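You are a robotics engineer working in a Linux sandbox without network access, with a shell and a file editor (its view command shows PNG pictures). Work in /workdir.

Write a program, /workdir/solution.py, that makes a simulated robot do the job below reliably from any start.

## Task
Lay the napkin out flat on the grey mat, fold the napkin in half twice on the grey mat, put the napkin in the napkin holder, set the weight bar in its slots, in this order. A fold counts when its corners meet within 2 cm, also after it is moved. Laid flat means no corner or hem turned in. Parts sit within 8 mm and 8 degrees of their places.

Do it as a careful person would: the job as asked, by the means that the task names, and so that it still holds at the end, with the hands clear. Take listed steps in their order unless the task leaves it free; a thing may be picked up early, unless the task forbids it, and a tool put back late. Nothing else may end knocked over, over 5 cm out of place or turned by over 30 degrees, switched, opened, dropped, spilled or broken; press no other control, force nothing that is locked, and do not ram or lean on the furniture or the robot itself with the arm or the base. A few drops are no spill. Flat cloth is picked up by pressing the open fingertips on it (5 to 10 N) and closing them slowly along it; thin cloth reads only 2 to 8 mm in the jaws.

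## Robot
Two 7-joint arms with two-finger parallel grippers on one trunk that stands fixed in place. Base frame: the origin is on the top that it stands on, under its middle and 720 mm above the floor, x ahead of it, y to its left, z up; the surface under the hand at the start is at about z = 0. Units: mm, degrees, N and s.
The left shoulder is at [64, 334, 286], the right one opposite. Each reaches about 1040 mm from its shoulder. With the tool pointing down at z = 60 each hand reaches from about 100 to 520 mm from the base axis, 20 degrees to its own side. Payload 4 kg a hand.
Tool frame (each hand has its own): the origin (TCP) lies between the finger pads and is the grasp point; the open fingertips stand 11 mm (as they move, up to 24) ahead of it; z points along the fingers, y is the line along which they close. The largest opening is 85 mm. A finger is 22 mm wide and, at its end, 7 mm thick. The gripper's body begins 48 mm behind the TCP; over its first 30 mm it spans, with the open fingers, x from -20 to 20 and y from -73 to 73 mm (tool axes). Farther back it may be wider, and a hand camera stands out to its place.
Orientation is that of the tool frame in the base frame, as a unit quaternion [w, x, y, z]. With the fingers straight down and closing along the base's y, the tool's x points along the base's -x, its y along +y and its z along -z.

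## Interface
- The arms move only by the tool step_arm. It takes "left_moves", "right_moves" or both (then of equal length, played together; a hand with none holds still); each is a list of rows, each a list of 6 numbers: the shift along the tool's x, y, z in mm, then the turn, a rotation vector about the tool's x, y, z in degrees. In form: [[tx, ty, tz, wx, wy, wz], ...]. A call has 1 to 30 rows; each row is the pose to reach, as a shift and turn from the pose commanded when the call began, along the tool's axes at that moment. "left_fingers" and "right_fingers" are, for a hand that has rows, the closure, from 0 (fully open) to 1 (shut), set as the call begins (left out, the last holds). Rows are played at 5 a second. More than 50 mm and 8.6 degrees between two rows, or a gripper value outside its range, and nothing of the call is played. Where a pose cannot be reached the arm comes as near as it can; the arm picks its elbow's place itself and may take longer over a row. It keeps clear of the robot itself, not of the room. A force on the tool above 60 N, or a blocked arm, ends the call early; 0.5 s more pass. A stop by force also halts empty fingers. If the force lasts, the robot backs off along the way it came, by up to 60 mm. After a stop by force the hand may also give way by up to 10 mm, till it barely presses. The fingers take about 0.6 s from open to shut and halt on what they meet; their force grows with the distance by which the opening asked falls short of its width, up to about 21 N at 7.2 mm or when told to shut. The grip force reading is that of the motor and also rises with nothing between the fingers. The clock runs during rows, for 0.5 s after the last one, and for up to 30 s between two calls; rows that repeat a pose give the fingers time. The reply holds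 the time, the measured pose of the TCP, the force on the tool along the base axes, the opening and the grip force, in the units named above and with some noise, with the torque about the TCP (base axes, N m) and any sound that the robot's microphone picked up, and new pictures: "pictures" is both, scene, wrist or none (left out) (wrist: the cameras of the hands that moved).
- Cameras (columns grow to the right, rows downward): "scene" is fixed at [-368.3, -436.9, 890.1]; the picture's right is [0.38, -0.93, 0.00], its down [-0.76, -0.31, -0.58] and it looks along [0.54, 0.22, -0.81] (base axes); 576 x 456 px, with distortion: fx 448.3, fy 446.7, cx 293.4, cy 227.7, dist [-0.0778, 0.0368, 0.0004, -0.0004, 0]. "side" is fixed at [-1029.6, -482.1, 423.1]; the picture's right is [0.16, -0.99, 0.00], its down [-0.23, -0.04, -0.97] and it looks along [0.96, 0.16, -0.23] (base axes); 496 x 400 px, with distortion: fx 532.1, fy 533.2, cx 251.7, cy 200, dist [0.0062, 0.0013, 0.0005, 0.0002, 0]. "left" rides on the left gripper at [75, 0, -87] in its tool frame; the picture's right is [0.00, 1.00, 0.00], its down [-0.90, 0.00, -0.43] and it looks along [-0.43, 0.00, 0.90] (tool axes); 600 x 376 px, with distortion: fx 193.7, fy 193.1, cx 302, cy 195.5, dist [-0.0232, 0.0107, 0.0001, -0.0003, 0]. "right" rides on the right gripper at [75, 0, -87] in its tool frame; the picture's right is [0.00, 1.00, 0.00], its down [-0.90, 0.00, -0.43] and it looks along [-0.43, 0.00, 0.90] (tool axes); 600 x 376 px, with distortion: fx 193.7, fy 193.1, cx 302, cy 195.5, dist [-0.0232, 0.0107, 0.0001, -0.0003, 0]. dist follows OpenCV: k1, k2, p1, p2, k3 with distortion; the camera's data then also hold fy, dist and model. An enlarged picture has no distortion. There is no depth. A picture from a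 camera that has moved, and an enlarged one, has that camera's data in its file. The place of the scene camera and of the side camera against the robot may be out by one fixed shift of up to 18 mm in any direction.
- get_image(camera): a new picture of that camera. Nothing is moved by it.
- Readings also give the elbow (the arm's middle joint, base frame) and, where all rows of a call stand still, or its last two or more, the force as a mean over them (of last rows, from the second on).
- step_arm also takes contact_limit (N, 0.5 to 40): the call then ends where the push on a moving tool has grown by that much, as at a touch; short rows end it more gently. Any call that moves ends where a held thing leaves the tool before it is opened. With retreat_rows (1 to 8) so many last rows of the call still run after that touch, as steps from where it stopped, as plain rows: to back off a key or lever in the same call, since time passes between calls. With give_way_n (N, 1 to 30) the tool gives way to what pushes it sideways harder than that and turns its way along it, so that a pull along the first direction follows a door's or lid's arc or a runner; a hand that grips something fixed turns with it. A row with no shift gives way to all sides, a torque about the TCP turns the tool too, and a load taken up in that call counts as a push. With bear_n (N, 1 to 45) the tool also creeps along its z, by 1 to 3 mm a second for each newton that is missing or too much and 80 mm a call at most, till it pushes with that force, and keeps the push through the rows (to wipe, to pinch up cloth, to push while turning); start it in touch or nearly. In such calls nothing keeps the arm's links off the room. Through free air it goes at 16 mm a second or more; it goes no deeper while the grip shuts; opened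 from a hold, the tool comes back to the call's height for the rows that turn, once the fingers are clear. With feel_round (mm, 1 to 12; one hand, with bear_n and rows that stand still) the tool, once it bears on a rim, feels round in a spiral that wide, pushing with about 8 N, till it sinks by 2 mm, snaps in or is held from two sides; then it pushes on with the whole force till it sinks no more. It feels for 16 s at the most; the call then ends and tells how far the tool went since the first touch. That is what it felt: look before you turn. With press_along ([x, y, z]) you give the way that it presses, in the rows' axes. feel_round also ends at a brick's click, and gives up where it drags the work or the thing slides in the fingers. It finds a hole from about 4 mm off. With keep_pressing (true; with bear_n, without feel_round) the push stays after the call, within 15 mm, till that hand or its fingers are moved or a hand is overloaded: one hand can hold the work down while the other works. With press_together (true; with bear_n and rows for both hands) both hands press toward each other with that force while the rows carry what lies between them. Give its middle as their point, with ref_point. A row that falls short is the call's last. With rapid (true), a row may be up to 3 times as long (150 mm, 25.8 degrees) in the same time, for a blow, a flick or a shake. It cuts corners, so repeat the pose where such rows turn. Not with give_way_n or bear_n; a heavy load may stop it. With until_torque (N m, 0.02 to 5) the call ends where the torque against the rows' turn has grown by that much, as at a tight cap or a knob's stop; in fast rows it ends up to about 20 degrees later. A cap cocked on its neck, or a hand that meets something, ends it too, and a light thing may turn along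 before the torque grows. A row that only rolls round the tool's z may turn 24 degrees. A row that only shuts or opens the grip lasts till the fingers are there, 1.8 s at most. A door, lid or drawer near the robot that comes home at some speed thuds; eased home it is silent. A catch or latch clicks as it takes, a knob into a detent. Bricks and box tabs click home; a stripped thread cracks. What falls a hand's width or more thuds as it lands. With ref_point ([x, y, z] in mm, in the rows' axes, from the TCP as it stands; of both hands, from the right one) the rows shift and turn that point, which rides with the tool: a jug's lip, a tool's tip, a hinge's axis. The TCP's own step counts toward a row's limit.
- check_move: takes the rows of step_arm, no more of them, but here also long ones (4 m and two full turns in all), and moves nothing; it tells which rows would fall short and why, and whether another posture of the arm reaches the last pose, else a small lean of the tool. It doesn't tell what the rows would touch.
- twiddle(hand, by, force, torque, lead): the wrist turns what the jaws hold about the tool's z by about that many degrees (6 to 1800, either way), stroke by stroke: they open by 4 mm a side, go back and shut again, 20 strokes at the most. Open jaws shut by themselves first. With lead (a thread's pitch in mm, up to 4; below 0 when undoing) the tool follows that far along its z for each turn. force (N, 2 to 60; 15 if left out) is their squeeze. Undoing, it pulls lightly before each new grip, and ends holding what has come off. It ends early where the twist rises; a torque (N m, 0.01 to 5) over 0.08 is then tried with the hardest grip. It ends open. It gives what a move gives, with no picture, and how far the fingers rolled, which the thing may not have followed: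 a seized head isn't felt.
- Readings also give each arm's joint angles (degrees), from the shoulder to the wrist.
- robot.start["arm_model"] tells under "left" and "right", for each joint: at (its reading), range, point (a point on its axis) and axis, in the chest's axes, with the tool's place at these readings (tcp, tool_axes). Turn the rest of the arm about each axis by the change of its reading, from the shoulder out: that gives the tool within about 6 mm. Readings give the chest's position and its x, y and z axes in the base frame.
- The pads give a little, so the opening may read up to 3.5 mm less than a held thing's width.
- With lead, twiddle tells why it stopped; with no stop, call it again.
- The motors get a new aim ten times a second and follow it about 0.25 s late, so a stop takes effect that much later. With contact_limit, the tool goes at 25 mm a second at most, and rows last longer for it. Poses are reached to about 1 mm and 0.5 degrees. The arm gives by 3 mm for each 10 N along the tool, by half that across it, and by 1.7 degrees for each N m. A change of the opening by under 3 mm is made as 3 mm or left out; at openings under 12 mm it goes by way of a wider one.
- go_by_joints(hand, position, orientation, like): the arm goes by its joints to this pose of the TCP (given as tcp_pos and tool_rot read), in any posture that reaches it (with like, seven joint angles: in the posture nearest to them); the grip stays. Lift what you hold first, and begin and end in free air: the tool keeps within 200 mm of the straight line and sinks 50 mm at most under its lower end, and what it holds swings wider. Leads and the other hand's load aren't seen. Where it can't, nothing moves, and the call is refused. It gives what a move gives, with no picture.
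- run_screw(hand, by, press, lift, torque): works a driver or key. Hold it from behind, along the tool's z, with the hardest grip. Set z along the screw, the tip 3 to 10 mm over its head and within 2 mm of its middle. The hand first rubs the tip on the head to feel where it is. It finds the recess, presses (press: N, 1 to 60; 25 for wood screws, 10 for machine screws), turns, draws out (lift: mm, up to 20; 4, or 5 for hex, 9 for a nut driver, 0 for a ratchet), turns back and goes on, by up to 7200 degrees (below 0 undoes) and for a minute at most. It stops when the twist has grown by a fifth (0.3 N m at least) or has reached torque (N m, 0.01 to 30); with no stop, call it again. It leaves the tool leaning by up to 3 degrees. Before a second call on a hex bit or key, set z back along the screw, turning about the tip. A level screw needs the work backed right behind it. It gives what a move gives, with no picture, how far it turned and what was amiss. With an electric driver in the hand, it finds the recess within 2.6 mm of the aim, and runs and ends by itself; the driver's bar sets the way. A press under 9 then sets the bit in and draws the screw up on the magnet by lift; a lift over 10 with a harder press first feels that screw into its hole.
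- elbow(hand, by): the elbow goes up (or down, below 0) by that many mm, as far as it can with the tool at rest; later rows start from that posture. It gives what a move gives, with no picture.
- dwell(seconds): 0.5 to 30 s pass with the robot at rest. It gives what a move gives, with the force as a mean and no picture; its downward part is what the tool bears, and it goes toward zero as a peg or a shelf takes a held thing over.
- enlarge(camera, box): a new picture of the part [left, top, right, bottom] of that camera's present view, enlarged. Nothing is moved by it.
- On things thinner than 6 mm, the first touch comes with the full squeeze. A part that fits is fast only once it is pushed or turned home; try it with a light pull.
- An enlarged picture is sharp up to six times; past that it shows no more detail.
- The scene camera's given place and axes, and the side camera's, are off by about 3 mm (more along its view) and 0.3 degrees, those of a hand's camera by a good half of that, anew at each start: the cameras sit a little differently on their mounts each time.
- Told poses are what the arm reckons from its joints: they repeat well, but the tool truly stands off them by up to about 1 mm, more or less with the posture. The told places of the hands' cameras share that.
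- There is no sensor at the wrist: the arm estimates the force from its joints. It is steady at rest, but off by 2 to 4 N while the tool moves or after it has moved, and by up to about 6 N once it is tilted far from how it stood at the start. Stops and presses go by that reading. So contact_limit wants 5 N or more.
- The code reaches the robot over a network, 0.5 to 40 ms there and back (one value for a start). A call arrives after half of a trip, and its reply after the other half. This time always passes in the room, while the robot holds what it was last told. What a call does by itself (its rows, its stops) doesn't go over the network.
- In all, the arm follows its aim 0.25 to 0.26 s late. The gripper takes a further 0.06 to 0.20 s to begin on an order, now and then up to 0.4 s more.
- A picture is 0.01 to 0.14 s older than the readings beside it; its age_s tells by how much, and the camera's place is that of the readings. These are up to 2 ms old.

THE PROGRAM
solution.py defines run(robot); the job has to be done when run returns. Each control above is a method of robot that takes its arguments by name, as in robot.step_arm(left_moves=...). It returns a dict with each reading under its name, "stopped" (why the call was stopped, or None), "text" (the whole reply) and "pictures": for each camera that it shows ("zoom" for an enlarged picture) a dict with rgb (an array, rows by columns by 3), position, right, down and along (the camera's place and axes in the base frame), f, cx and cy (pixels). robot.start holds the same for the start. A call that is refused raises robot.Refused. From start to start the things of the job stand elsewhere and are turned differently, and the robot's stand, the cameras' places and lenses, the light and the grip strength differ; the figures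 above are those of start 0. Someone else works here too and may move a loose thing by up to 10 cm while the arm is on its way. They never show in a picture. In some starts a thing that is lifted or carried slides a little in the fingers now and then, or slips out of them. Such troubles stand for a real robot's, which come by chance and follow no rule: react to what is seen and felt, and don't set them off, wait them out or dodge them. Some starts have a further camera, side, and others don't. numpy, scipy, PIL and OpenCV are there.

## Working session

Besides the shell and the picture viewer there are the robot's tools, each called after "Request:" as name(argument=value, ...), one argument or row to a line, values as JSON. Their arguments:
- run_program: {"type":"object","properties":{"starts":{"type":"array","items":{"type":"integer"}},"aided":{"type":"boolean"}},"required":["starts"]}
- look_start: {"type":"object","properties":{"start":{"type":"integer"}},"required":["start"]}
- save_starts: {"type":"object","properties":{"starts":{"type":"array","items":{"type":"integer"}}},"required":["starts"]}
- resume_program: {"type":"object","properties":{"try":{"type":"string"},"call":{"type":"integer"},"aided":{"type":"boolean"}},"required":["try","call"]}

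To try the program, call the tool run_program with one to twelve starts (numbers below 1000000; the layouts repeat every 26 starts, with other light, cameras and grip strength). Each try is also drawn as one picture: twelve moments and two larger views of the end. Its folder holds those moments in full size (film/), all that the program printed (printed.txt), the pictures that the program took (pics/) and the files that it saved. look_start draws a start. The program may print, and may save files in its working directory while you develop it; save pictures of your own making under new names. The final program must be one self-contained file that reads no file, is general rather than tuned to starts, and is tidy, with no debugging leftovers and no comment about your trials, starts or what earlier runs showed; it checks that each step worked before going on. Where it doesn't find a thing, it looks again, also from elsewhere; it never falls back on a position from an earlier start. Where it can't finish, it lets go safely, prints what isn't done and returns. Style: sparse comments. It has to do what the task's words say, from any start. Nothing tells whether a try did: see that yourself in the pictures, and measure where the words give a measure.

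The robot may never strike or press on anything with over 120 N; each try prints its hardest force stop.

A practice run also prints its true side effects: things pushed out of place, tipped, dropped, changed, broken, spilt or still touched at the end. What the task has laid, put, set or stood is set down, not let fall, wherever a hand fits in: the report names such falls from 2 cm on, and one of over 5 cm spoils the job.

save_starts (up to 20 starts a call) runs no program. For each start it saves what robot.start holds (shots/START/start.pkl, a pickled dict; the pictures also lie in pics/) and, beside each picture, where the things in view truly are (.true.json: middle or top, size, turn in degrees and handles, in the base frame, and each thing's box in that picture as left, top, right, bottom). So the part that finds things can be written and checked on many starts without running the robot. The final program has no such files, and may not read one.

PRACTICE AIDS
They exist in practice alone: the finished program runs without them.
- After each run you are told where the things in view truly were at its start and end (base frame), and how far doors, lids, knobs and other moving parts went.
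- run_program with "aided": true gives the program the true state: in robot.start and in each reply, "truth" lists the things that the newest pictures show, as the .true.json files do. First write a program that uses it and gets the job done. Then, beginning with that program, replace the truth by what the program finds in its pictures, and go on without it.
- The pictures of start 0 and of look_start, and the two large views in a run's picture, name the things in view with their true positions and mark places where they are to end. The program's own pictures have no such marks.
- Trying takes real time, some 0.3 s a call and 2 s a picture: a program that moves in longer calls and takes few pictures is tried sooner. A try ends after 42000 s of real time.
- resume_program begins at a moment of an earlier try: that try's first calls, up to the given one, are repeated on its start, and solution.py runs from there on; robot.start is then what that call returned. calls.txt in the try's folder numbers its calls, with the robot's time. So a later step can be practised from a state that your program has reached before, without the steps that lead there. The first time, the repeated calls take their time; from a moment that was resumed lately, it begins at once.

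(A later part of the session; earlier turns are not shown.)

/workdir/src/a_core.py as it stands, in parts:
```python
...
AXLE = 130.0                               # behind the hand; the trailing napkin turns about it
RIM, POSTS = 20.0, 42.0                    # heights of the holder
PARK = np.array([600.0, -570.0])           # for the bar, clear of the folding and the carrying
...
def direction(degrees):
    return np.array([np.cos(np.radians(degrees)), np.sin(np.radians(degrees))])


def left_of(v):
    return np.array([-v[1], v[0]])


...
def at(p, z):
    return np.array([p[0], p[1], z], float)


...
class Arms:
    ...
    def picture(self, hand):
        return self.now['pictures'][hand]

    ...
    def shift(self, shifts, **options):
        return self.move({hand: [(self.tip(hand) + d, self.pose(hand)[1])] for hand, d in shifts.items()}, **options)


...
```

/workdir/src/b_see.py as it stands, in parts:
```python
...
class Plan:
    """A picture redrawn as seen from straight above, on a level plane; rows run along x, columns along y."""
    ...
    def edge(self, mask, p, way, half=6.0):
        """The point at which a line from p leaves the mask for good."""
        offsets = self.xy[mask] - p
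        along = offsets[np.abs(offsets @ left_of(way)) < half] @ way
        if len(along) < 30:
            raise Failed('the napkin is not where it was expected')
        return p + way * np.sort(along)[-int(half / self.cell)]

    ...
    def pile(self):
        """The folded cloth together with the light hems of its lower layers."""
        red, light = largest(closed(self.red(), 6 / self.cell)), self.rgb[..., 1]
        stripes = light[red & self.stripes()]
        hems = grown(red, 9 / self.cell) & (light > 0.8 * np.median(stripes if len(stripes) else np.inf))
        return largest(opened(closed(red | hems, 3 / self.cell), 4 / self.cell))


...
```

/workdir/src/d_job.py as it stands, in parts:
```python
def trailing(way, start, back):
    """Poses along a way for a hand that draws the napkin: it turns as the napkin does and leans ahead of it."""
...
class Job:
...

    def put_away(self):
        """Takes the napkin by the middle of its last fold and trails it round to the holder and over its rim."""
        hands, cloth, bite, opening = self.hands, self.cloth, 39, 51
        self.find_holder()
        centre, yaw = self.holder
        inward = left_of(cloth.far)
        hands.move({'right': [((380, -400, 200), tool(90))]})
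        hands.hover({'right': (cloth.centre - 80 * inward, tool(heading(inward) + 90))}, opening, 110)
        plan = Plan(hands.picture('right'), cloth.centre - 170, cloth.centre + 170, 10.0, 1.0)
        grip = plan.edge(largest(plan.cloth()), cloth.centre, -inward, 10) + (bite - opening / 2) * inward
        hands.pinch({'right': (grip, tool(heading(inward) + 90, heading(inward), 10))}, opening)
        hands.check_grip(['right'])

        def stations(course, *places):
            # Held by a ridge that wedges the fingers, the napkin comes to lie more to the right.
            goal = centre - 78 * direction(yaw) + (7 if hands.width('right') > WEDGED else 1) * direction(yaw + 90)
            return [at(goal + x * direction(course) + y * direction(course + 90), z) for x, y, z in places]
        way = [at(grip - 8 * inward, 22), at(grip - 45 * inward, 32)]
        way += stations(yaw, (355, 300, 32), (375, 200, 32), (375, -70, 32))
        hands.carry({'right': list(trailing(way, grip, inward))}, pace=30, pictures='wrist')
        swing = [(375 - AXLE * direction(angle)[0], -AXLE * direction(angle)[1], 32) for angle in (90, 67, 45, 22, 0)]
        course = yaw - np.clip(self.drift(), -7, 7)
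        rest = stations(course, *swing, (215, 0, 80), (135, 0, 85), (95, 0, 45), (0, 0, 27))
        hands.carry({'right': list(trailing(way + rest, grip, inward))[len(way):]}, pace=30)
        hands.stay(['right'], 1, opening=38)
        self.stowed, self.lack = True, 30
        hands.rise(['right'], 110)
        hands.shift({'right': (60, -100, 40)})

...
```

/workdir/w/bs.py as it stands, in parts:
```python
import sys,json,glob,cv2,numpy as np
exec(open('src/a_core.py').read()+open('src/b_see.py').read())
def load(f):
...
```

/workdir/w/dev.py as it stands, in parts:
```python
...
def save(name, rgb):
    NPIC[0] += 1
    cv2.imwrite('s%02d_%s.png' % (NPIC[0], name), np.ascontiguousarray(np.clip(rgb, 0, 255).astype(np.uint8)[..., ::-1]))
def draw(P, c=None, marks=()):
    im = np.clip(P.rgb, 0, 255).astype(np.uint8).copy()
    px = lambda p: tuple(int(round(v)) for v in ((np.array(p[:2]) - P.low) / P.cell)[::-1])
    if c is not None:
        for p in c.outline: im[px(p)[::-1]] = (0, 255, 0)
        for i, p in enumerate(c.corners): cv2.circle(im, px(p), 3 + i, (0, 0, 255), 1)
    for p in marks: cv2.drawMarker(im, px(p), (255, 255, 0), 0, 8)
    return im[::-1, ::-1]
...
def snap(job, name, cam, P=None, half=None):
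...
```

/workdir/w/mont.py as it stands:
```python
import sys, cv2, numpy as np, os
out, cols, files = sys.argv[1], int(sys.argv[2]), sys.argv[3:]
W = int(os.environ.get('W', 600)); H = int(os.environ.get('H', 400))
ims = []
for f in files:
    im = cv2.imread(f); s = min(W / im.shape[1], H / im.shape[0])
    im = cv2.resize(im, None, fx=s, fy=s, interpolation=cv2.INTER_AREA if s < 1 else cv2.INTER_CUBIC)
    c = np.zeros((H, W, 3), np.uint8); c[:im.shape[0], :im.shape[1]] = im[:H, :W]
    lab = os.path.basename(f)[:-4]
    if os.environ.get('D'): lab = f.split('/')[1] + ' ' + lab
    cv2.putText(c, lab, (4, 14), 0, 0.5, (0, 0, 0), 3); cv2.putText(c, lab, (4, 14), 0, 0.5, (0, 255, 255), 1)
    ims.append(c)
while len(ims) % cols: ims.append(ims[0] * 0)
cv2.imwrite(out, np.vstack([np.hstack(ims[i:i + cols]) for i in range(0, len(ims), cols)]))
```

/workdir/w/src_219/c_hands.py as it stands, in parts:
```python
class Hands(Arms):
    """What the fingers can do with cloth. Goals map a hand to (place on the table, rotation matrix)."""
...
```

View /workdir/w/m0.png

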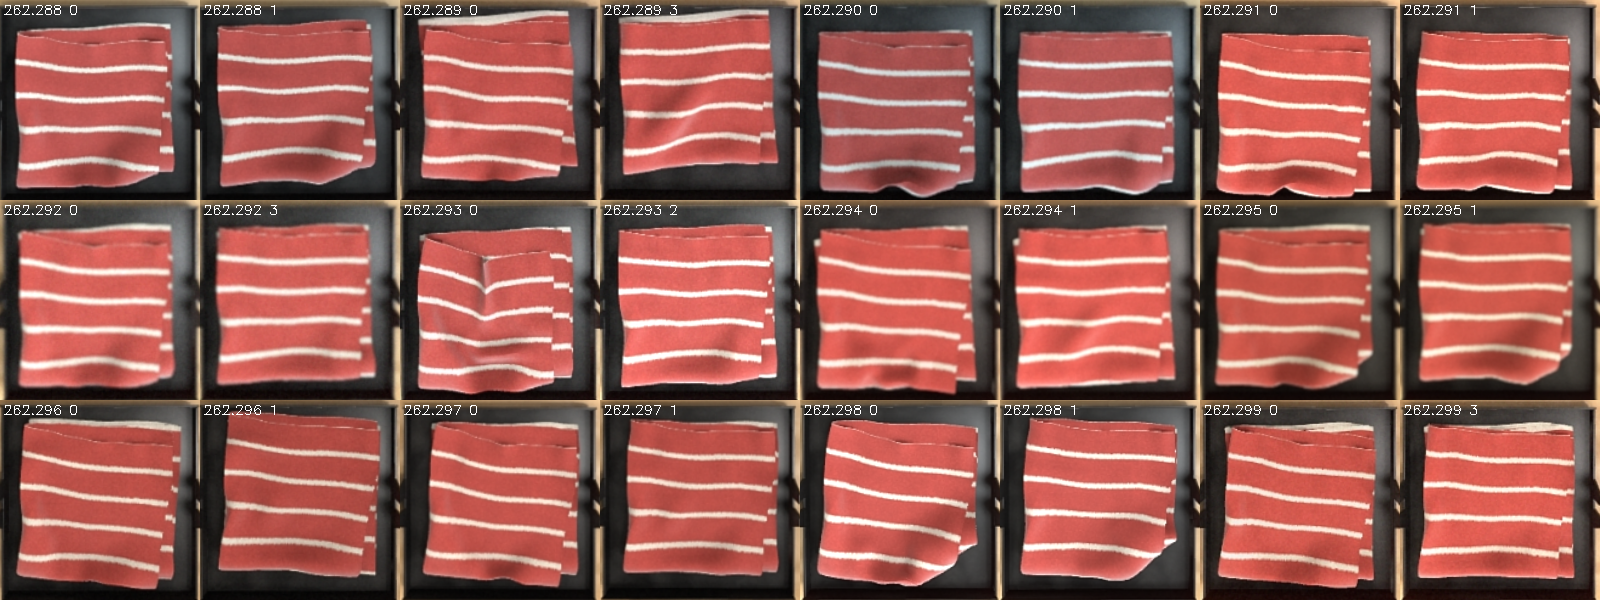

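```bash
cd /workdir && sed -n 80,200p w/dev.py; grep -n "0.5529\|0\.55" runs/262_start2*/calls.txt | cut -c1-160; sed -n 1,3p runs/262_start289/calls.txt | cut -c1-200
```

```text
PICS_LOCATE = False
_nih = Job.napkin_in_holder
def nih(self):
    c = _nih(self); t = nap(self.hands.now)
    log('   TRAY middle', c.centre.round(1), 'turn %.1f' % heading(c.far), 'len', c.lengths.round().tolist(), 'sides', c.sides.round().tolist(), 'area %.3f' % (c.area / SIDE ** 2), 'truth', t and t['centre'])
    verdict(self); save('tray', draw(self.plan, c)); return c
Job.napkin_in_holder = nih
def variant():
    n = int(open('/workdir/w/variant.txt').read()); open('/workdir/w/variant.txt', 'w').write(str(n + 1)); log('VARIANT', n); return n
def tips(job, name, hand='right'):
    save(name, job.robot.enlarge(camera=hand, box=[252, 190, 352, 253])['pictures']['zoom']['rgb'])
_fs = Plan.first_stripe
def fs_(self, p, way):
    r = _fs(self, p, way); log('   STRIPE from', np.round(p), r and round(r, 1)); return r
Plan.first_stripe = fs_
_edge = Plan.edge
def edge_(self, mask, p, way, half=6.0):
    r = _edge(self, mask, p, way, half); log('   EDGE', np.round(p), round(heading(way)), r.round(1)); return r
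Plan.edge = edge_
def C(h): return np.array(nap(h.now)['own_corners'])[:, :2].astype(float)

def verdict(job):
    t = nap(job.hands.now)
    if not t: return
    c = np.array(t['own_corners'], float); d = lambda i, j: np.linalg.norm(c[i] - c[j])
    log('   TRUE folds', job.folds, 'open', t['lies_open'], 'top', t['top_z'], 'mid', t['centre'], 'd03 %.0f d12 %.0f' % (d(0, 3), d(1, 2)), 'spread %.1f' % max(d(i, j) for i, j in combinations(range(4), 2)), str(c.astype(int).tolist()).replace(' ', ''))
_lg = Job.let_go
def lg_(self):
    log('   LETGO', sys.exc_info()[1]); snap(self, 'letgo', 'scene'); return _lg(self)
Job.let_go = lg_
def shear(h):
    c = C(h); d = lambda i, j: np.linalg.norm(c[i] - c[j])
    log('   SHEAR %.1f' % ((d(0, 2) - d(1, 3)) / 2 ** .5), 'sides', [round(d(i, (i + 1) % 4)) for i in range(4)])

def zoom(job, hand, P, half):
    c = job.hands.now['pictures'][hand]
    uv = project(c, [at(np.array(P[:2]) + [i * half, j * half], 2) for i in (1, -1) for j in (1, -1)])
    lo, hi = np.clip(uv.min(0), 0, [600, 376]).astype(int), np.clip(uv.max(0), 0, [600, 376]).astype(int)
    return job.robot.enlarge(camera=hand, box=[*map(int, lo), *map(int, hi)])['pictures']['zoom']
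def check_hems(self, edge, corners):
    self.hands.hover(edge.goals(corners, -15, {'left': 5, 'right': 50}), OPENING, 110)
    for h in HANDS:
        p = corners[h] - 15 * edge.out - 35 * edge.sides[h]
        save(h, draw(Plan(zoom(self, h, p, 60), p - 55, p + 55, 2.5, 0.35)))
    log('   HEMS', {h: corners[h].round(1).tolist() for h in HANDS}, C(self.hands).tolist())
_skew = Job.skew
def skew_(self):
    shear(self.hands); _skew(self); shear(self.hands)
Job.skew = skew_
def rel(h, tag=''):
    t = nap(h.now); c = np.array(t['own_corners'], float)
    log('   REL', tag, c[0].astype(int).tolist(), str((c[1:] - c[0]).astype(int).tolist()).replace(' ', ''), 'top', t['top_z'], 'spread %.1f' % max(np.linalg.norm(c[i] - c[j]) for i, j in combinations(range(4), 2)), 'mid', t['centre'])

_swing = Arms.swing
def swing_(self, hand, pose, like):
    try: _swing(self, hand, pose, like)
    finally: log('swing', hand, self.now[hand + '_joint angles'], self.now['time'])
Arms.swing = swing_
_srv = Job.survey
def verdict(job, _v=verdict):
    if not nap(job.hands.now) and job.robot.start.get('truth'): job.hands.stay(['left'], pictures='wrist')
    _v(job)

def note(self, tag):
    h = self.hands; h.stay(HANDS, pictures='wrist'); t = nap(h.now)
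    if t:
        c = np.array(t['own_corners'], float); f = lambda v: str(np.round(v).astype(int).tolist()).replace(' ', '')
        log('  S %-8s' % tag, 'c1-tip', f(c[1] - h.tip('right')), 'c2-c1', f(c[2] - c[1]), 'c1-c0', f(c[1] - c[0]), 'c3-c0', f(c[3] - c[0]), 'c1-left', f(c[1] - h.tip('left')), 'w', h.width('left'), h.width('right'))
    save('tips', self.robot.enlarge(camera='right', box=[152, 120, 452, 308])['pictures']['zoom']['rgb'] if tag not in ('over', 'placed') else h.now['pictures']['right']['rgb'][40:340, 60:540])
Job.note = note

_ff = Job.first_fold
def ff_(self):
    self.hands.stay(['left'], pictures='wrist') if self.robot.start.get('truth') and not nap(self.hands.now) else 0
    if nap(self.hands.now):
        c = C(self.hands); ORDER[:] = [ORDER[np.argmin(np.linalg.norm(c - p, axis=1))] for p in self.cloth.square]
        log('   ORDER', ORDER); shear(self.hands)
    _ff(self)
Job.first_fold = ff_
def check_hems(self, edge, corners): pass
def note(self, tag):
    if tag not in NOTES or not self.robot.start.get('truth'): return
    h = self.hands; h.stay(HANDS, pictures='wrist'); t = nap(h.now)
    if t:
        c = np.array(t['own_corners'], float); f = lambda v: str(np.round(v).astype(int).tolist()).replace(' ', '')
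        log('  S %-8s' % tag, 'c1-tip', f(c[1] - h.tip('right')), 'c2-c1', f(c[2] - c[1]), 'c1-c0', f(c[1] - c[0]), 'c3-c0', f(c[3] - c[0]), 'w', h.width('left'), h.width('right'), 'c0', f(c[0]))
    for hand in NOTE_HANDS: save(tag + hand[0], h.now['pictures'][hand]['rgb'][70:340, 120:480])
    if tag in ZOOM: save(tag + 'z', self.robot.enlarge(camera='left', box=[222, 160, 382, 280])['pictures']['zoom']['rgb'])
ZOOM = ()
NOTE_HANDS = ('left',)
NOTES = ('held', 'around')
Job.note = note

_oc = Job.outer_corner
def oc_(self, hand, edge, guess, level=1.5):
    r = _oc(self, hand, edge, guess, level); P = self.hands.plan(hand, guess, level); t = nap(self.hands.now)
    c = [p for p in t['own_corners'] if np.linalg.norm(np.array(p[:2]) - r) < 50] if t else []
    log('  S corner seen', r.round(1), 'true', str(np.array(c).astype(int).tolist()).replace(' ', ''))
    m = P.cloth(); im = draw(P, None, [r]).copy(); im[(m & ~(cv2.erode(m.astype(np.uint8), disc(1)) > 0))[::-1, ::-1]] = (0, 255, 0)
    im[~P.clear[::-1, ::-1]] //= 2
    for p in c: cv2.circle(im, tuple(int(v) for v in (np.array(im.shape[:2]) - 1 - (np.array(p[:2]) - P.low) / P.cell)[::-1]), 2, (0, 0, 255), -1)
    save('oc', im[50:-50, 50:-50])
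    return r
Job.outer_corner = oc_

_uc = Job.upper_corner
def uc_(self, plan, corner, along, across, side):
    r = _uc(self, plan, corner, along, across, side); t = nap(self.hands.now)
    i = 1 if self.folds == 2 else (3 if side == 'left' else 2)
    c = np.array(t['own_corners'][i][:2]) if t else np.zeros(2)
    log('  U f%d %s' % (self.folds + self.stowed, side[0]), 'est-guess', None if r is None else (r - corner).round().astype(int).tolist(), 'err', None if r is None else (r - c).round().astype(int).tolist(), 'stripe', self.stripes.get(side))
    im = draw(plan, None, [] if r is None else [r]).copy(); px = lambda p: (np.array(im.shape[:2]) - 1 - (np.array(p[:2]) - plan.low) / plan.cell).astype(int)
    cv2.circle(im, tuple(int(v) for v in px(c)[::-1]), 2, (0, 0, 255), -1)
    k = px(corner + 22 * (along + across)); h = int(55 / plan.cell)
    save('up', im[max(0, k[0] - h):k[0] + h, max(0, k[1] - h):k[1] + h])
    return r
Job.upper_corner = uc_
_sb = Job.set_bar
def sb_(self):
    _sb(self); self.hands.stay(['right'], pictures='wrist')
    for t in self.hands.now.get('truth') or []:
1 1.3 s step_arm
2 5.7 s go_by_joints
3 10.9 s go_by_joints
```

```bash
cd /workdir && ls w/e*.py | tr '\n' ' '; for f in w/e33.py w/e34.py w/e35.py; do echo "== $f"; cat $f; done
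```

```text
w/e1.py w/e10.py w/e11.py w/e12.py w/e13.py w/e14.py w/e15.py w/e16.py w/e17.py w/e18.py w/e19.py w/e2.py w/e20.py w/e21.py w/e22.py w/e23.py w/e24.py w/e25.py w/e26.py w/e27.py w/e28.py w/e29.py w/e3.py w/e30.py w/e31.py w/e32.py w/e33.py w/e34.py w/e35.py w/e36.py w/e4.py w/e5.py w/e6.py w/e7.py w/e8.py w/e9.py w/ev.py w/exp1.py w/exp2.py w/exp3.py w/exp4.py w/exp5.py w/exp6.py w/exp7.py w/exp8.py w/exp9.py == w/e33.py

import json
def load(p):
    c = json.load(open(p + '.json')); c['rgb'] = cv2.imread(p + '.png')[..., ::-1]; return c
_init = Job.__init__
def init(self, robot):
    _init(self, robot); self.parked = True; self.folds = 2
    self.mat = np.array([182., -180]); self.stripes = {'left': 43., 'right': 35.}
    d = '/workdir/runs/247_start273/pics/'
    score, centre, yaw = locate(load(d + '148_right'), HOLDER, RIM, (-20, -760), (330, -420), range(-20, 21, 2))
    picture = load(d + '149_right')
    _, centre, yaw = locate(picture, HOLDER, RIM, centre - 12, centre + 12, [yaw])
    self.holder = between_posts(picture, centre, yaw), yaw
    self.hands.shut['right'] = True
Job.__init__ = init
VARS = eval(open('/workdir/w/vars.txt').read())
def go(self):
    hands = self.hands; centre, yaw = self.holder; places, pics = VARS[variant() % len(VARS)]
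    def stations(course, *places):
        goal = centre - 81 * direction(yaw) + (7 if hands.width('right') > WEDGED else 1) * direction(yaw + 90)
        return [at(goal + x * direction(course) + y * direction(course + 90), z) for x, y, z in places]
    swing = [(375 - AXLE * direction(angle)[0], -AXLE * direction(angle)[1], 32) for angle in (90, 67, 45, 22, 0)]
    course = yaw - np.clip(self.drift(), -7, 7); log('course', course)
    exec(open('/workdir/w/pre.txt').read())
    tip, R = hands.pose('right')
    poses = list(trailing(stations(course, *swing, *places), tip[:2], -unit(R[:2, 1])))
    if pics:
        hands.carry({'right': poses[:4]}, pace=30)
        for p in poses[4:]:
            hands.carry({'right': [p]}, pace=30, pictures='wrist'); save('st', hands.picture('right')['rgb'][:300, 80:480])
    else: hands.carry({'right': poses}, pace=30)
    hands.stay(['right'], 1, opening=38)
    hands.rise(['right'], 110); hands.shift({'right': (60, -100, 40)})
    self.napkin_in_holder(); self.done = True
Job.next_step = go
== w/e34.py

def run(robot):
    job = Job(robot); h = job.hands; job.survey(); job.look((430, -470, 400), slanted(90), opening=0)
    yaws = list(range(-90, 291, 20)); first = True
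    print('         ', ' '.join('%3d' % y for y in yaws))
    for x in (200, 280, 360, 440, 520, 600, 680):
        for y in (-380, -480, -580, -680, -740):
            out = []
            for yaw in yaws:
                c = np.array([x, y], float); p0, R0 = h.pose('right'); p1, R1 = on_knob(c + 20 * direction(yaw), yaw, 65)
                path = [((p0 + p1) / 2, slanted((90 + yaw) / 2)), (p1, R1), on_knob(c, yaw, 30), on_knob(c, yaw, 0)]
                r = robot.check_move(right_moves=h.rows('right', path))
                log(x, y, yaw, {k: v for k, v in r.items() if k != 'pictures'})
                out.append('  X' if 'short' in r['text'] else '  .')
            print('%3d %4d ' % (x, y), ' '.join(out))
== w/e35.py

NOTES = ()
_pb = Job.park_bar
def pb(self):
    _pb(self); self.survey(); self.find_bar(); self.done = True
Job.park_bar = pb
```

```bash
cd /workdir && for d in runs/262_start*; do echo $d $(grep enlarge $d/calls.txt | tail -1); done
python3 - <<'E'
s=open('/workdir/src/d_job.py').read()
import shutil; shutil.copytree('/workdir/src','/workdir/w/src_262',dirs_exist_ok=True)
E
cat > w/e37.py <<'E'

NOTES = ()
_init = Job.__init__
def init(self, robot):
    _init(self, robot); self.parked = True; self.folds = 2
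    self.stripes = {'left': 43., 'right': 35.}
Job.__init__ = init
_carry = Hands.carry
def carry(self, routes, **o):
    if sys._getframe(1).f_code.co_name == 'put_away' and 'pictures' not in o:
        r = routes['right']; (p0, R0), (p1, R1) = r[-2:]
        _carry(self, {'right': r[:-1] + [(p1 + 0.25 * (p0 - p1), R1)]}, pictures='both', **o)
        pickle.dump({k: v for k, v in self.now.items()}, open('pause.pkl', 'wb'))
        job = sys._getframe(1).f_locals['self']
        snap(job, 'scene', 'scene', at(job.holder[0], 10), 200)
        c = job.holder[0]
        save('plan', draw(Plan(self.picture('right'), c - 170, c + 170, 8.0, 1.0)))
        _carry(self, {'right': r[-1:]}, pictures='wrist', **o)
        pickle.dump({k: v for k, v in self.now.items()}, open('end.pkl', 'wb'))
        save('plan', draw(Plan(self.picture('right'), c - 170, c + 170, 8.0, 1.0)))
    else: _carry(self, routes, **o)
Hands.carry = carry
def fin(self): self.done = True
Job.set_bar = fin
E
sh mk.sh w/e37.py
```

```text
runs/262_start288 126 249.3 s enlarge
runs/262_start289 208 353.3 s enlarge
runs/262_start290 121 234.0 s enlarge
runs/262_start291 116 224.7 s enlarge
runs/262_start292 121 234.0 s enlarge
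runs/262_start293 117 226.5 s enlarge
runs/262_start294 119 222.0 s enlarge
runs/262_start295 132 253.7 s enlarge
runs/262_start296 120 231.6 s enlarge
runs/262_start297 121 230.8 s enlarge
runs/262_start298 118 226.4 s enlarge
runs/262_start299 133 242.7 s enlarge
1556 solution.py
```

Request:
resume_program(
  try="262_start291",
  call=116,
  aided=true,
)

```text
start 291: the program ran to its end; ended at 279 s after 30 calls; force stops 0; side effects: none; picture: runs/263_start291/film.png
truly, at the start (base frame, mm): napkin middle [235.0, -65.0, 12.0], its own corners [[85.0, 71.0, 14.0], [97.0, -201.0, 1.0], [256.0, -192.0, 2.0], [367.0, 108.0, 3.0]], 56% lying open; grey mat top [182.0, -130.0, 0.0], turned -90.0 degrees; napkin holder top [100.0, -530.0, 4.0], turned -90.0 degrees; weight bar middle [296.0, -474.0, 17.0], turned -77.0 degrees; napkin holder middle [100.0, -530.0, 21.0], turned -90.0 degrees
truly, at the end (base frame, mm): napkin middle [87.0, -530.0, 8.0], its own corners [[173.0, -621.0, 5.0], [168.0, -620.0, 9.0], [177.0, -619.0, 8.0], [175.0, -624.0, 6.0]], 26% lying open; grey mat top [182.0, -130.0, 0.0], turned -90.0 degrees; napkin holder top [100.0, -530.0, 4.0], turned -90.0 degrees; weight bar middle [600.0, -570.0, 17.0], turned 90.0 degrees; napkin holder middle [100.0, -530.0, 21.0], turned -90.0 degrees
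```

```bash
cd /workdir && d=runs/263_start291; ls $d; cut -c1-230 $d/log.txt | sed -n 8,32p; D=1 W=480 H=380 python3 w/mont.py w/m0.png 3 $d/s*scene.png $d/s*plan.png $(ls $d/pics/*_right.png | sed -n 5,6p) $(ls $d/s*tray.png | head -1)
```

```text
calls.txt
end.pkl
film
film.png
log.txt
pause.pkl
pics
printed.txt
s01_survey.png
s02_scene.png
s03_plan.png
s04_plan.png
s05_tray.png
s06_up.png
s07_tray.png
s08_up.png
solution.py
   LOCATE HOLDER z20 score 0.63 [  97.9 -532.9] 0.00
look:3           t233.7 r332 l[380,-9,396] F[0,-1,-2] w84.8 r[119,-533,168] F[1,0,0] w0.0 | [[400,71,1],[401,72,6],[401,82,3],[402,75,2]] 0.26 32.0
   LOCATE HOLDER z20 score 0.48 [  97.7 -533.1] 0.00
put_away:12      t237.2 r334 l[380,-9,396] F[0,-1,-2] w84.8 r[381,-399,201] F[0,1,0] w0.0 | [[400,71,1],[401,72,6],[401,82,3],[402,75,2]] 0.26 32.0
hover:12         t240.1 r336 l[380,-9,396] F[0,0,-2] w84.8 r[315,-92,109] F[1,-1,0] w50.8 | [[400,71,1],[401,72,6],[401,82,3],[402,75,2]] 0.26 32.0
   EDGE [313. -13.] -89 [ 315.  -107.7]
press:5          t241.8 r337 l[380,-9,396] F[0,-1,-2] w84.8 r[315,-95,6] F[2,1,0] w50.8 | [[400,71,1],[401,72,6],[401,82,3],[402,75,2]] 0.26 32.0
press:2          t242.7 r338 l[380,-9,396] F[0,0,-2] w84.8 r[314,-94,2] F[-1,1,3] w50.8 | [[400,71,1],[401,72,6],[401,82,3],[402,75,2]] 0.26 32.0
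press:2          t243.6 r339 l[380,-9,396] F[0,0,-2] w84.8 r[314,-95,1] F[-1,0,7] w51.5 | [[400,71,1],[401,72,6],[401,82,3],[402,75,2]] 0.26 32.0
pinch:1          t244.7 r343 l[380,-9,396] F[0,0,-2] w84.8 r[315,-93,2] F[-1,-2,6] w10.6 | [[400,71,1],[402,63,6],[402,79,5],[402,75,2]] 0.26 31.0
  P next_step run right -9.76 -10.00 6.6 10.6
settle:1         t246.6 r351 l[380,-9,396] F[0,-1,-2] w84.8 r[315,-94,4] F[1,1,-1] w24.4 | [[397,66,1],[398,56,5],[398,73,5],[399,70,2]] 0.26 29.0
settle:1         t247.7 r356 l[380,-9,396] F[0,0,-2] w84.8 r[317,-92,7] F[1,2,6] w3.3 | [[397,66,1],[397,55,6],[397,73,6],[398,70,2]] 0.25 35.0
put_away:21      t252.4 r379 l[380,-9,396] F[0,0,-2] w84.8 r[395,-604,28] F[0,0,-1] w2.3 | [[483,-457,1],[481,-470,6],[481,-451,6],[485,-453,2]] 0.24 49.0
put_away:25      t258.0 r407 l[380,-9,396] F[0,0,-2] w84.8 r[47,-531,32] F[1,1,1] w2.3 | [[199,-617,5],[183,-616,10],[202,-615,10],[201,-620,5]] 0.24 55.0
put_away:1       t258.8 r412 l[380,-9,396] F[0,0,-2] w84.8 r[22,-532,26] F[1,2,-2] w2.3 | [[173,-621,5],[158,-620,10],[176,-619,10],[175,-624,5]] 0.24 52.0
put_away:1       t259.9 r416 l[380,-9,396] F[0,0,-2] w84.8 r[22,-532,26] F[0,2,-2] w38.3 | [[173,-621,5],[158,-620,10],[176,-619,10],[175,-624,5]] 0.25 34.0
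rise:2           t261.0 r417 l[380,-9,396] F[0,-1,-2] w84.8 r[21,-533,110] F[0,0,-1] w38.3 | [[173,-621,5],[158,-620,10],[176,-619,10],[175,-624,5]] 0.25 32.0
put_away:3       t262.9 r418 l[380,-9,396] F[0,-1,-2] w84.8 r[81,-632,151] F[0,1,-2] w38.3 | [[173,-621,5],[158,-620,10],[176,-619,10],[175,-624,5]] 0.25 32.0
look:13          t267.3 r421 l[380,-9,396] F[0,-1,-2] w84.8 r[236,-552,167] F[-1,0,-2] w0.0 | [[173,-621,5],[158,-620,10],[176,-619,10],[175,-624,5]] 0.25 32.0
   TRAY middle [  82.4 -529.3] turn -1.2 len [193.0, 184.0, 186.0, 192.0] sides [196.0, 186.0, 190.0, 195.0] area 0.260 truth [85.0, -529.0, 8.0]
   TRUE folds 2 open 0.25 top 32.0 mid [85.0, -529.0, 8.0] d03 4 d12 18 spread 18.2 [[173,-621,5],[158,-620,10],[176,-619,10],[175,-624,5]]
   EDGE [ 175. -577.] 179 [ -12.1 -573.6]
  U f3 r est-guess [-3, -1] err [-2, -5] stripe 35.0
hover:12         t270.3 r423 l[380,-9,396] F[0,-1,-2] w84.8 r[82,-575,75] F[1,1,1] w0.0 | [[173,-621,5],[158,-620,10],[176,-619,10],[175,-624,5]] 0.25 32.0
```

View /workdir/w/m0.png

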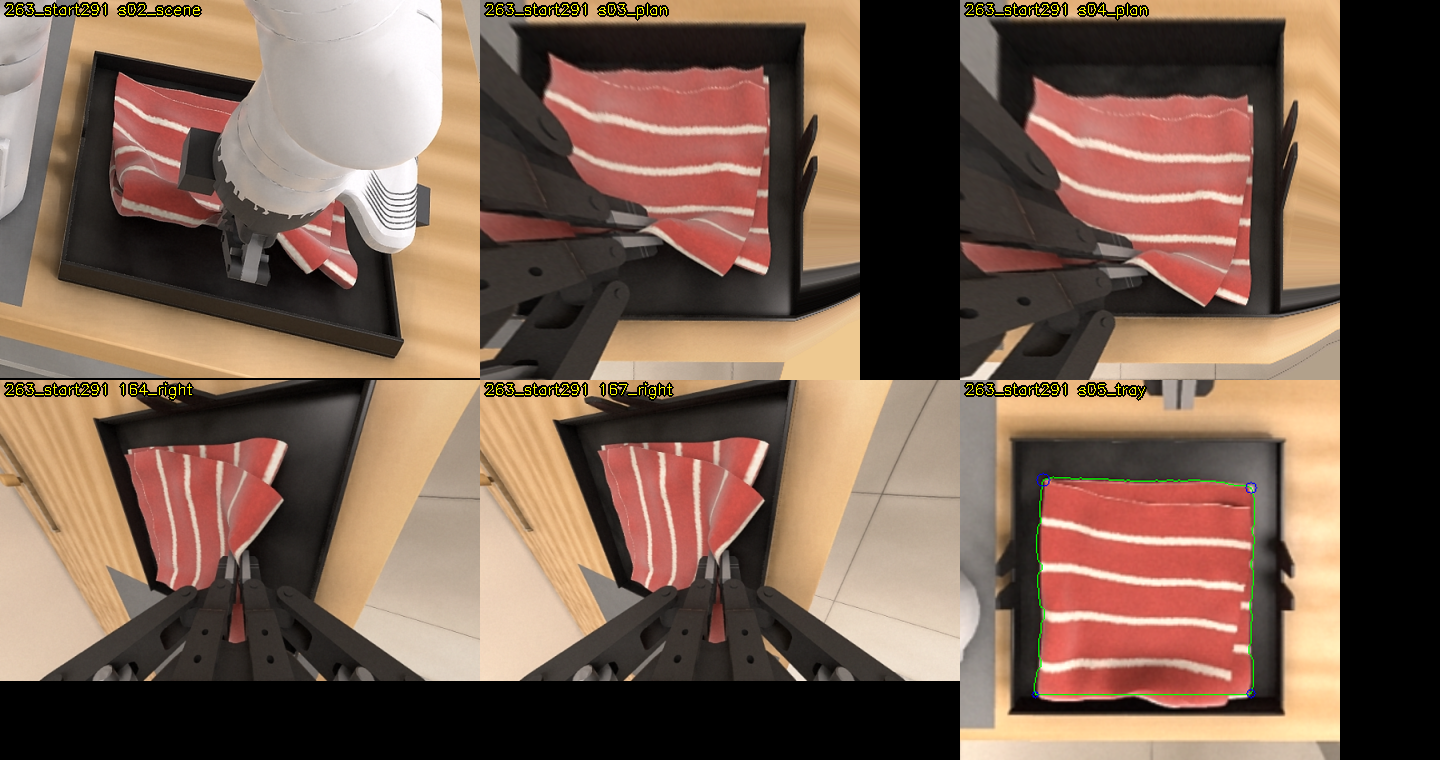

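```bash
cd /workdir && python3 - <<'E'
p='src/d_job.py'; s=open(p).read()
s=s.replace("""(95, 0, 45), (0, 0, 27))
        hands.carry({'right': list(trailing(way + rest, grip, inward))[len(way):]}, pace=30)
""","""(95, 0, 45), (14, 0, 28))
        hands.carry({'right': list(trailing(way + rest, grip, inward))[len(way):]}, pace=30, pictures='wrist')
        with suppress(Failed):
            self.draw_to_middle()
""")
s=s.replace('''    def put_away(self):
''','''    def draw_to_middle(self):
        """Draws the held napkin on in short steps till its trailing hem lies where it belongs in the holder."""
        hands, centre, way = self.hands, self.holder[0], direction(self.holder[1])
        for step in range(4):
            plan = hands.plan('right', centre, 8.0, 170)
            excess = (plan.edge(plan.pile(), centre - 15 * left_of(way), way, 15) - centre) @ way - HEM
            if excess < 2:
                break
            hands.shift({'right': at(-min(excess, 9) * way, step)}, pictures='wrist')

    def put_away(self):
''')
open(p,'w').write(s)
p='src/a_core.py'; s=open(p).read()
s=s.replace("RIM, POSTS =","HEM = 90.0                                 # from the folded napkin's middle\nRIM, POSTS =")
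open(p,'w').write(s)
E
cat > w/e38.py <<'E'

NOTES = ()
def fin(self): self.done = True
Job.set_bar = fin
E
sh mk.sh w/e38.py
```

```text
1549 solution.py
```

Request:
run_program(
  starts=[289,291,296,298,272,270,260,261,229,199,203,290],
  aided=true,
)

```text
start 289: the program ran to its end; ended at 337 s after 184 calls; force stops 0; side effects: none; picture: runs/264_start289/film.png
truly, at the start (base frame, mm): napkin middle [221.0, -142.0, 11.0], its own corners [[81.0, -4.0, 1.0], [103.0, -277.0, 1.0], [221.0, -274.0, 2.0], [278.0, 8.0, 2.0]], 53% lying open; napkin holder top [100.0, -580.0, 4.0], turned -90.0 degrees; weight bar middle [293.0, -529.0, 17.0], turned -82.0 degrees; napkin holder middle [100.0, -580.0, 21.0], turned -90.0 degrees
truly, at the end (base frame, mm): napkin middle [101.0, -581.0, 8.0], its own corners [[194.0, -665.0, 5.0], [185.0, -668.0, 11.0], [196.0, -667.0, 10.0], [196.0, -672.0, 5.0]], 26% lying open; grey mat top [182.0, -180.0, 0.0], turned -90.0 degrees; napkin holder top [100.0, -580.0, 4.0], turned -90.0 degrees; weight bar middle [599.0, -571.0, 17.0], turned 91.0 degrees; napkin holder middle [100.0, -580.0, 21.0], turned -90.0 degrees

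start 291: the program ran to its end; ended at 290 s after 155 calls; force stops 0; side effects: none; picture: runs/264_start291/film.png
truly, at the start (base frame, mm): napkin middle [235.0, -65.0, 12.0], its own corners [[85.0, 71.0, 14.0], [97.0, -201.0, 1.0], [256.0, -192.0, 2.0], [367.0, 108.0, 3.0]], 56% lying open; grey mat top [182.0, -130.0, 0.0], turned -90.0 degrees; napkin holder top [100.0, -530.0, 4.0], turned -90.0 degrees; weight bar middle [296.0, -474.0, 17.0], turned -77.0 degrees; napkin holder middle [100.0, -530.0, 21.0], turned -90.0 degrees
truly, at the end (base frame, mm): napkin middle [82.0, -519.0, 9.0], its own corners [[186.0, -586.0, 5.0], [180.0, -592.0, 10.0], [189.0, -588.0, 10.0], [189.0, -592.0, 5.0]], 26% lying open; grey mat top [182.0, -130.0, 0.0], turned -90.0 degrees; napkin holder top [100.0, -530.0, 4.0], turned -90.0 degrees; weight bar middle [599.0, -571.0, 17.0], turned 91.0 degrees; napkin holder middle [100.0, -530.0, 21.0], turned -90.0 degrees

start 296: the program ran to its end; ended at 323 s after 166 calls; force stops 0; side effects: none; picture: runs/264_start296/film.png
truly, at the start (base frame, mm): napkin middle [213.0, -107.0, 10.0], its own corners [[58.0, 20.0, 1.0], [100.0, -248.0, 1.0], [217.0, -226.0, 25.0], [264.0, 46.0, 2.0]], 54% lying open; grey mat top [182.0, -180.0, 0.0], turned -90.0 degrees; napkin holder top [100.0, -580.0, 4.0], turned -90.0 degrees; weight bar middle [275.0, -670.0, 17.0], turned 80.0 degrees; napkin holder middle [100.0, -580.0, 21.0], turned -90.0 degrees
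truly, at the end (base frame, mm): napkin middle [108.0, -580.0, 8.0], its own corners [[197.0, -665.0, 5.0], [195.0, -666.0, 11.0], [202.0, -667.0, 11.0], [206.0, -668.0, 5.0]], 26% lying open; grey mat top [182.0, -180.0, 0.0], turned -90.0 degrees; napkin holder top [100.0, -580.0, 4.0], turned -90.0 degrees; weight bar middle [600.0, -570.0, 17.0], turned 90.0 degrees; napkin holder middle [100.0, -580.0, 21.0], turned -90.0 degrees

start 298: the program ran to its end; ended at 272 s after 141 calls; force stops 0; side effects: none; picture: runs/264_start298/film.png
truly, at the start (base frame, mm): napkin middle [193.0, -150.0, 11.0], its own corners [[129.0, 37.0, 1.0], [25.0, -216.0, 1.0], [153.0, -303.0, 2.0], [294.0, -48.0, 3.0]], 53% lying open; grey mat top [182.0, -180.0, 0.0], turned -90.0 degrees; napkin holder top [100.0, -580.0, 4.0], turned -90.0 degrees; weight bar middle [278.0, -510.0, 17.0], turned 93.0 degrees; napkin holder middle [100.0, -580.0, 21.0], turned -90.0 degrees
truly, at the end (base frame, mm): napkin middle [96.0, -586.0, 8.0], its own corners [[178.0, -682.0, 5.0], [181.0, -676.0, 9.0], [185.0, -675.0, 7.0], [183.0, -683.0, 6.0]], 26% lying open; grey mat top [182.0, -180.0, 0.0], turned -90.0 degrees; napkin holder top [100.0, -580.0, 4.0], turned -90.0 degrees; weight bar middle [602.0, -571.0, 17.0], turned -91.0 degrees; napkin holder middle [100.0, -580.0, 21.0], turned -90.0 degrees

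start 272: the program ran to its end; ended at 318 s after 167 calls; force stops 0; side effects: none; picture: runs/264_start272/film.png
truly, at the start (base frame, mm): napkin middle [193.0, -150.0, 11.0], its own corners [[129.0, 37.0, 1.0], [25.0, -216.0, 1.0], [153.0, -303.0, 2.0], [294.0, -48.0, 3.0]], 53% lying open; grey mat top [182.0, -180.0, 0.0], turned -90.0 degrees; napkin holder top [100.0, -580.0, 4.0], turned -90.0 degrees; weight bar middle [278.0, -510.0, 17.0], turned 93.0 degrees; napkin holder middle [100.0, -580.0, 21.0], turned -90.0 degrees
truly, at the end (base frame, mm): napkin middle [98.0, -579.0, 9.0], its own corners [[187.0, -664.0, 5.0], [187.0, -666.0, 10.0], [189.0, -668.0, 9.0], [193.0, -669.0, 5.0]], 25% lying open; grey mat top [182.0, -180.0, 0.0], turned -90.0 degrees; napkin holder top [100.0, -580.0, 4.0], turned -90.0 degrees; weight bar middle [601.0, -570.0, 17.0], turned -89.0 degrees; napkin holder middle [100.0, -580.0, 21.0], turned -90.0 degrees

start 270: the program ran to its end; ended at 330 s after 172 calls; force stops 0; side effects: none; picture: runs/264_start270/film.png
truly, at the start (base frame, mm): napkin middle [213.0, -107.0, 10.0], its own corners [[58.0, 20.0, 1.0], [100.0, -248.0, 1.0], [217.0, -226.0, 25.0], [264.0, 46.0, 2.0]], 54% lying open; grey mat top [182.0, -180.0, 0.0], turned -90.0 degrees; napkin holder top [100.0, -580.0, 4.0], turned -90.0 degrees; weight bar middle [275.0, -670.0, 17.0], turned 80.0 degrees; napkin holder middle [100.0, -580.0, 21.0], turned -90.0 degrees
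truly, at the end (base frame, mm): napkin middle [105.0, -586.0, 8.0], its own corners [[195.0, -673.0, 5.0], [188.0, -673.0, 12.0], [193.0, -675.0, 12.0], [197.0, -678.0, 5.0]], 26% lying open; grey mat top [182.0, -180.0, 0.0], turned -90.0 degrees; napkin holder top [100.0, -580.0, 4.0], turned -90.0 degrees; weight bar middle [601.0, -570.0, 17.0], turned -92.0 degrees; napkin holder middle [100.0, -580.0, 21.0], turned -90.0 degrees

start 260: the program ran to its end; ended at 296 s after 154 calls; force stops 0; side effects: none; picture: runs/264_start260/film.png
truly, at the start (base frame, mm): napkin middle [184.0, -89.0, 10.0], its own corners [[99.0, 96.0, 8.0], [20.0, -163.0, 1.0], [156.0, -241.0, 4.0], [326.0, 29.0, 2.0]], 57% lying open; grey mat top [182.0, -180.0, 0.0], turned -90.0 degrees; napkin holder top [100.0, -580.0, 4.0], turned -90.0 degrees; weight bar middle [299.0, -519.0, 17.0], turned -112.0 degrees
truly, at the end (base frame, mm): napkin middle [99.0, -582.0, 8.0], its own corners [[190.0, -670.0, 5.0], [183.0, -670.0, 10.0], [191.0, -669.0, 10.0], [192.0, -673.0, 5.0]], 26% lying open; grey mat top [182.0, -180.0, 0.0], turned -90.0 degrees; napkin holder top [100.0, -580.0, 4.0], turned -90.0 degrees; weight bar middle [601.0, -570.0, 17.0], turned 91.0 degrees; napkin holder middle [100.0, -580.0, 21.0], turned -90.0 degrees

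start 261: the program ran to its end; ended at 301 s after 152 calls; force stops 0; side effects: none; picture: runs/264_start261/film.png
truly, at the start (base frame, mm): napkin middle [239.0, -159.0, 11.0], its own corners [[129.0, 10.0, 8.0], [87.0, -256.0, 1.0], [210.0, -273.0, 13.0], [341.0, -21.0, 1.0]], 53% lying open; grey mat top [182.0, -180.0, 0.0], turned -90.0 degrees; napkin holder top [100.0, -580.0, 4.0], turned -90.0 degrees; weight bar middle [267.0, -630.0, 17.0], turned 90.0 degrees; napkin holder middle [100.0, -580.0, 21.0], turned -90.0 degrees
truly, at the end (base frame, mm): napkin middle [105.0, -582.0, 8.0], its own corners [[199.0, -671.0, 5.0], [188.0, -668.0, 12.0], [195.0, -671.0, 11.0], [202.0, -674.0, 5.0]], 26% lying open; grey mat top [182.0, -180.0, 0.0], turned -90.0 degrees; napkin holder top [100.0, -580.0, 4.0], turned -90.0 degrees; weight bar middle [597.0, -570.0, 17.0], turned -89.0 degrees; napkin holder middle [100.0, -580.0, 21.0], turned -90.0 degrees

start 229: the program ran to its end; ended at 274 s after 142 calls; force stops 0; side effects: none; picture: runs/264_start229/film.png
truly, at the start (base frame, mm): napkin middle [215.0, -169.0, 11.0], its own corners [[146.0, 22.0, 1.0], [54.0, -237.0, 1.0], [178.0, -331.0, 14.0], [307.0, -50.0, 4.0]], 51% lying open; grey mat top [182.0, -180.0, 0.0], turned -90.0 degrees; napkin holder top [100.0, -580.0, 4.0], turned -90.0 degrees; weight bar middle [275.0, -540.0, 17.0], turned -88.0 degrees; napkin holder middle [100.0, -580.0, 21.0], turned -90.0 degrees
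truly, at the end (base frame, mm): napkin middle [95.0, -582.0, 9.0], its own corners [[185.0, -668.0, 5.0], [179.0, -674.0, 8.0], [188.0, -674.0, 7.0], [186.0, -674.0, 6.0]], 26% lying open; grey mat top [182.0, -180.0, 0.0], turned -90.0 degrees; napkin holder top [100.0, -580.0, 4.0], turned -90.0 degrees; weight bar middle [599.0, -571.0, 17.0], turned 89.0 degrees; napkin holder middle [100.0, -580.0, 21.0], turned -90.0 degrees

start 199: the program ran to its end; ended at 302 s after 149 calls; force stops 0; side effects: none; picture: runs/264_start199/film.png
truly, at the start (base frame, mm): napkin middle [255.0, -62.0, 9.0], its own corners [[172.0, 120.0, 8.0], [97.0, -141.0, 1.0], [232.0, -210.0, 8.0], [345.0, 53.0, 9.0]], 54% lying open; grey mat top [182.0, -180.0, 0.0], turned -90.0 degrees; napkin holder top [100.0, -580.0, 4.0], turned -90.0 degrees; weight bar middle [300.0, -514.0, 17.0], turned -86.0 degrees; napkin holder middle [100.0, -580.0, 21.0], turned -90.0 degrees
truly, at the end (base frame, mm): napkin middle [89.0, -582.0, 8.0], its own corners [[179.0, -671.0, 5.0], [176.0, -666.0, 10.0], [185.0, -667.0, 8.0], [181.0, -674.0, 6.0]], 26% lying open; grey mat top [182.0, -180.0, 0.0], turned -90.0 degrees; napkin holder top [100.0, -580.0, 4.0], turned -90.0 degrees; weight bar middle [596.0, -570.0, 17.0], turned 90.0 degrees; napkin holder middle [100.0, -580.0, 21.0], turned -90.0 degrees

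start 203: the program ran to its end; ended at 280 s after 151 calls; force stops 0; side effects: none; picture: runs/264_start203/film.png
truly, at the start (base frame, mm): napkin middle [215.0, -169.0, 11.0], its own corners [[146.0, 22.0, 1.0], [54.0, -237.0, 1.0], [178.0, -331.0, 14.0], [307.0, -50.0, 4.0]], 51% lying open; grey mat top [182.0, -180.0, 0.0], turned -90.0 degrees; napkin holder top [100.0, -580.0, 4.0], turned -90.0 degrees; weight bar middle [275.0, -540.0, 17.0], turned -88.0 degrees; napkin holder middle [100.0, -580.0, 21.0], turned -90.0 degrees
truly, at the end (base frame, mm): napkin middle [92.0, -585.0, 8.0], its own corners [[181.0, -672.0, 5.0], [178.0, -673.0, 10.0], [184.0, -673.0, 9.0], [185.0, -678.0, 5.0]], 26% lying open; grey mat top [182.0, -180.0, 0.0], turned -90.0 degrees; napkin holder top [100.0, -580.0, 4.0], turned -90.0 degrees; weight bar middle [601.0, -571.0, 17.0], turned 90.0 degrees; napkin holder middle [100.0, -580.0, 21.0], turned -90.0 degrees

start 290: the program ran to its end; ended at 281 s after 143 calls; force stops 0; side effects: none; picture: runs/264_start290/film.png
truly, at the start (base frame, mm): napkin middle [215.0, -120.0, 10.0], its own corners [[74.0, 35.0, 1.0], [73.0, -244.0, 1.0], [212.0, -250.0, 13.0], [299.0, 17.0, 2.0]], 57% lying open; grey mat top [182.0, -180.0, 0.0], turned -90.0 degrees; napkin holder top [100.0, -580.0, 4.0], turned -90.0 degrees; weight bar middle [283.0, -641.0, 17.0], turned 79.0 degrees; napkin holder middle [100.0, -580.0, 21.0], turned -90.0 degrees
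truly, at the end (base frame, mm): napkin middle [99.0, -587.0, 8.0], its own corners [[184.0, -679.0, 5.0], [184.0, -675.0, 10.0], [190.0, -676.0, 9.0], [188.0, -680.0, 6.0]], 27% lying open; grey mat top [182.0, -180.0, 0.0], turned -90.0 degrees; napkin holder top [100.0, -580.0, 4.0], turned -90.0 degrees; weight bar middle [599.0, -570.0, 17.0], turned -90.0 degrees; napkin holder middle [100.0, -580.0, 21.0], turned -90.0 degrees
```

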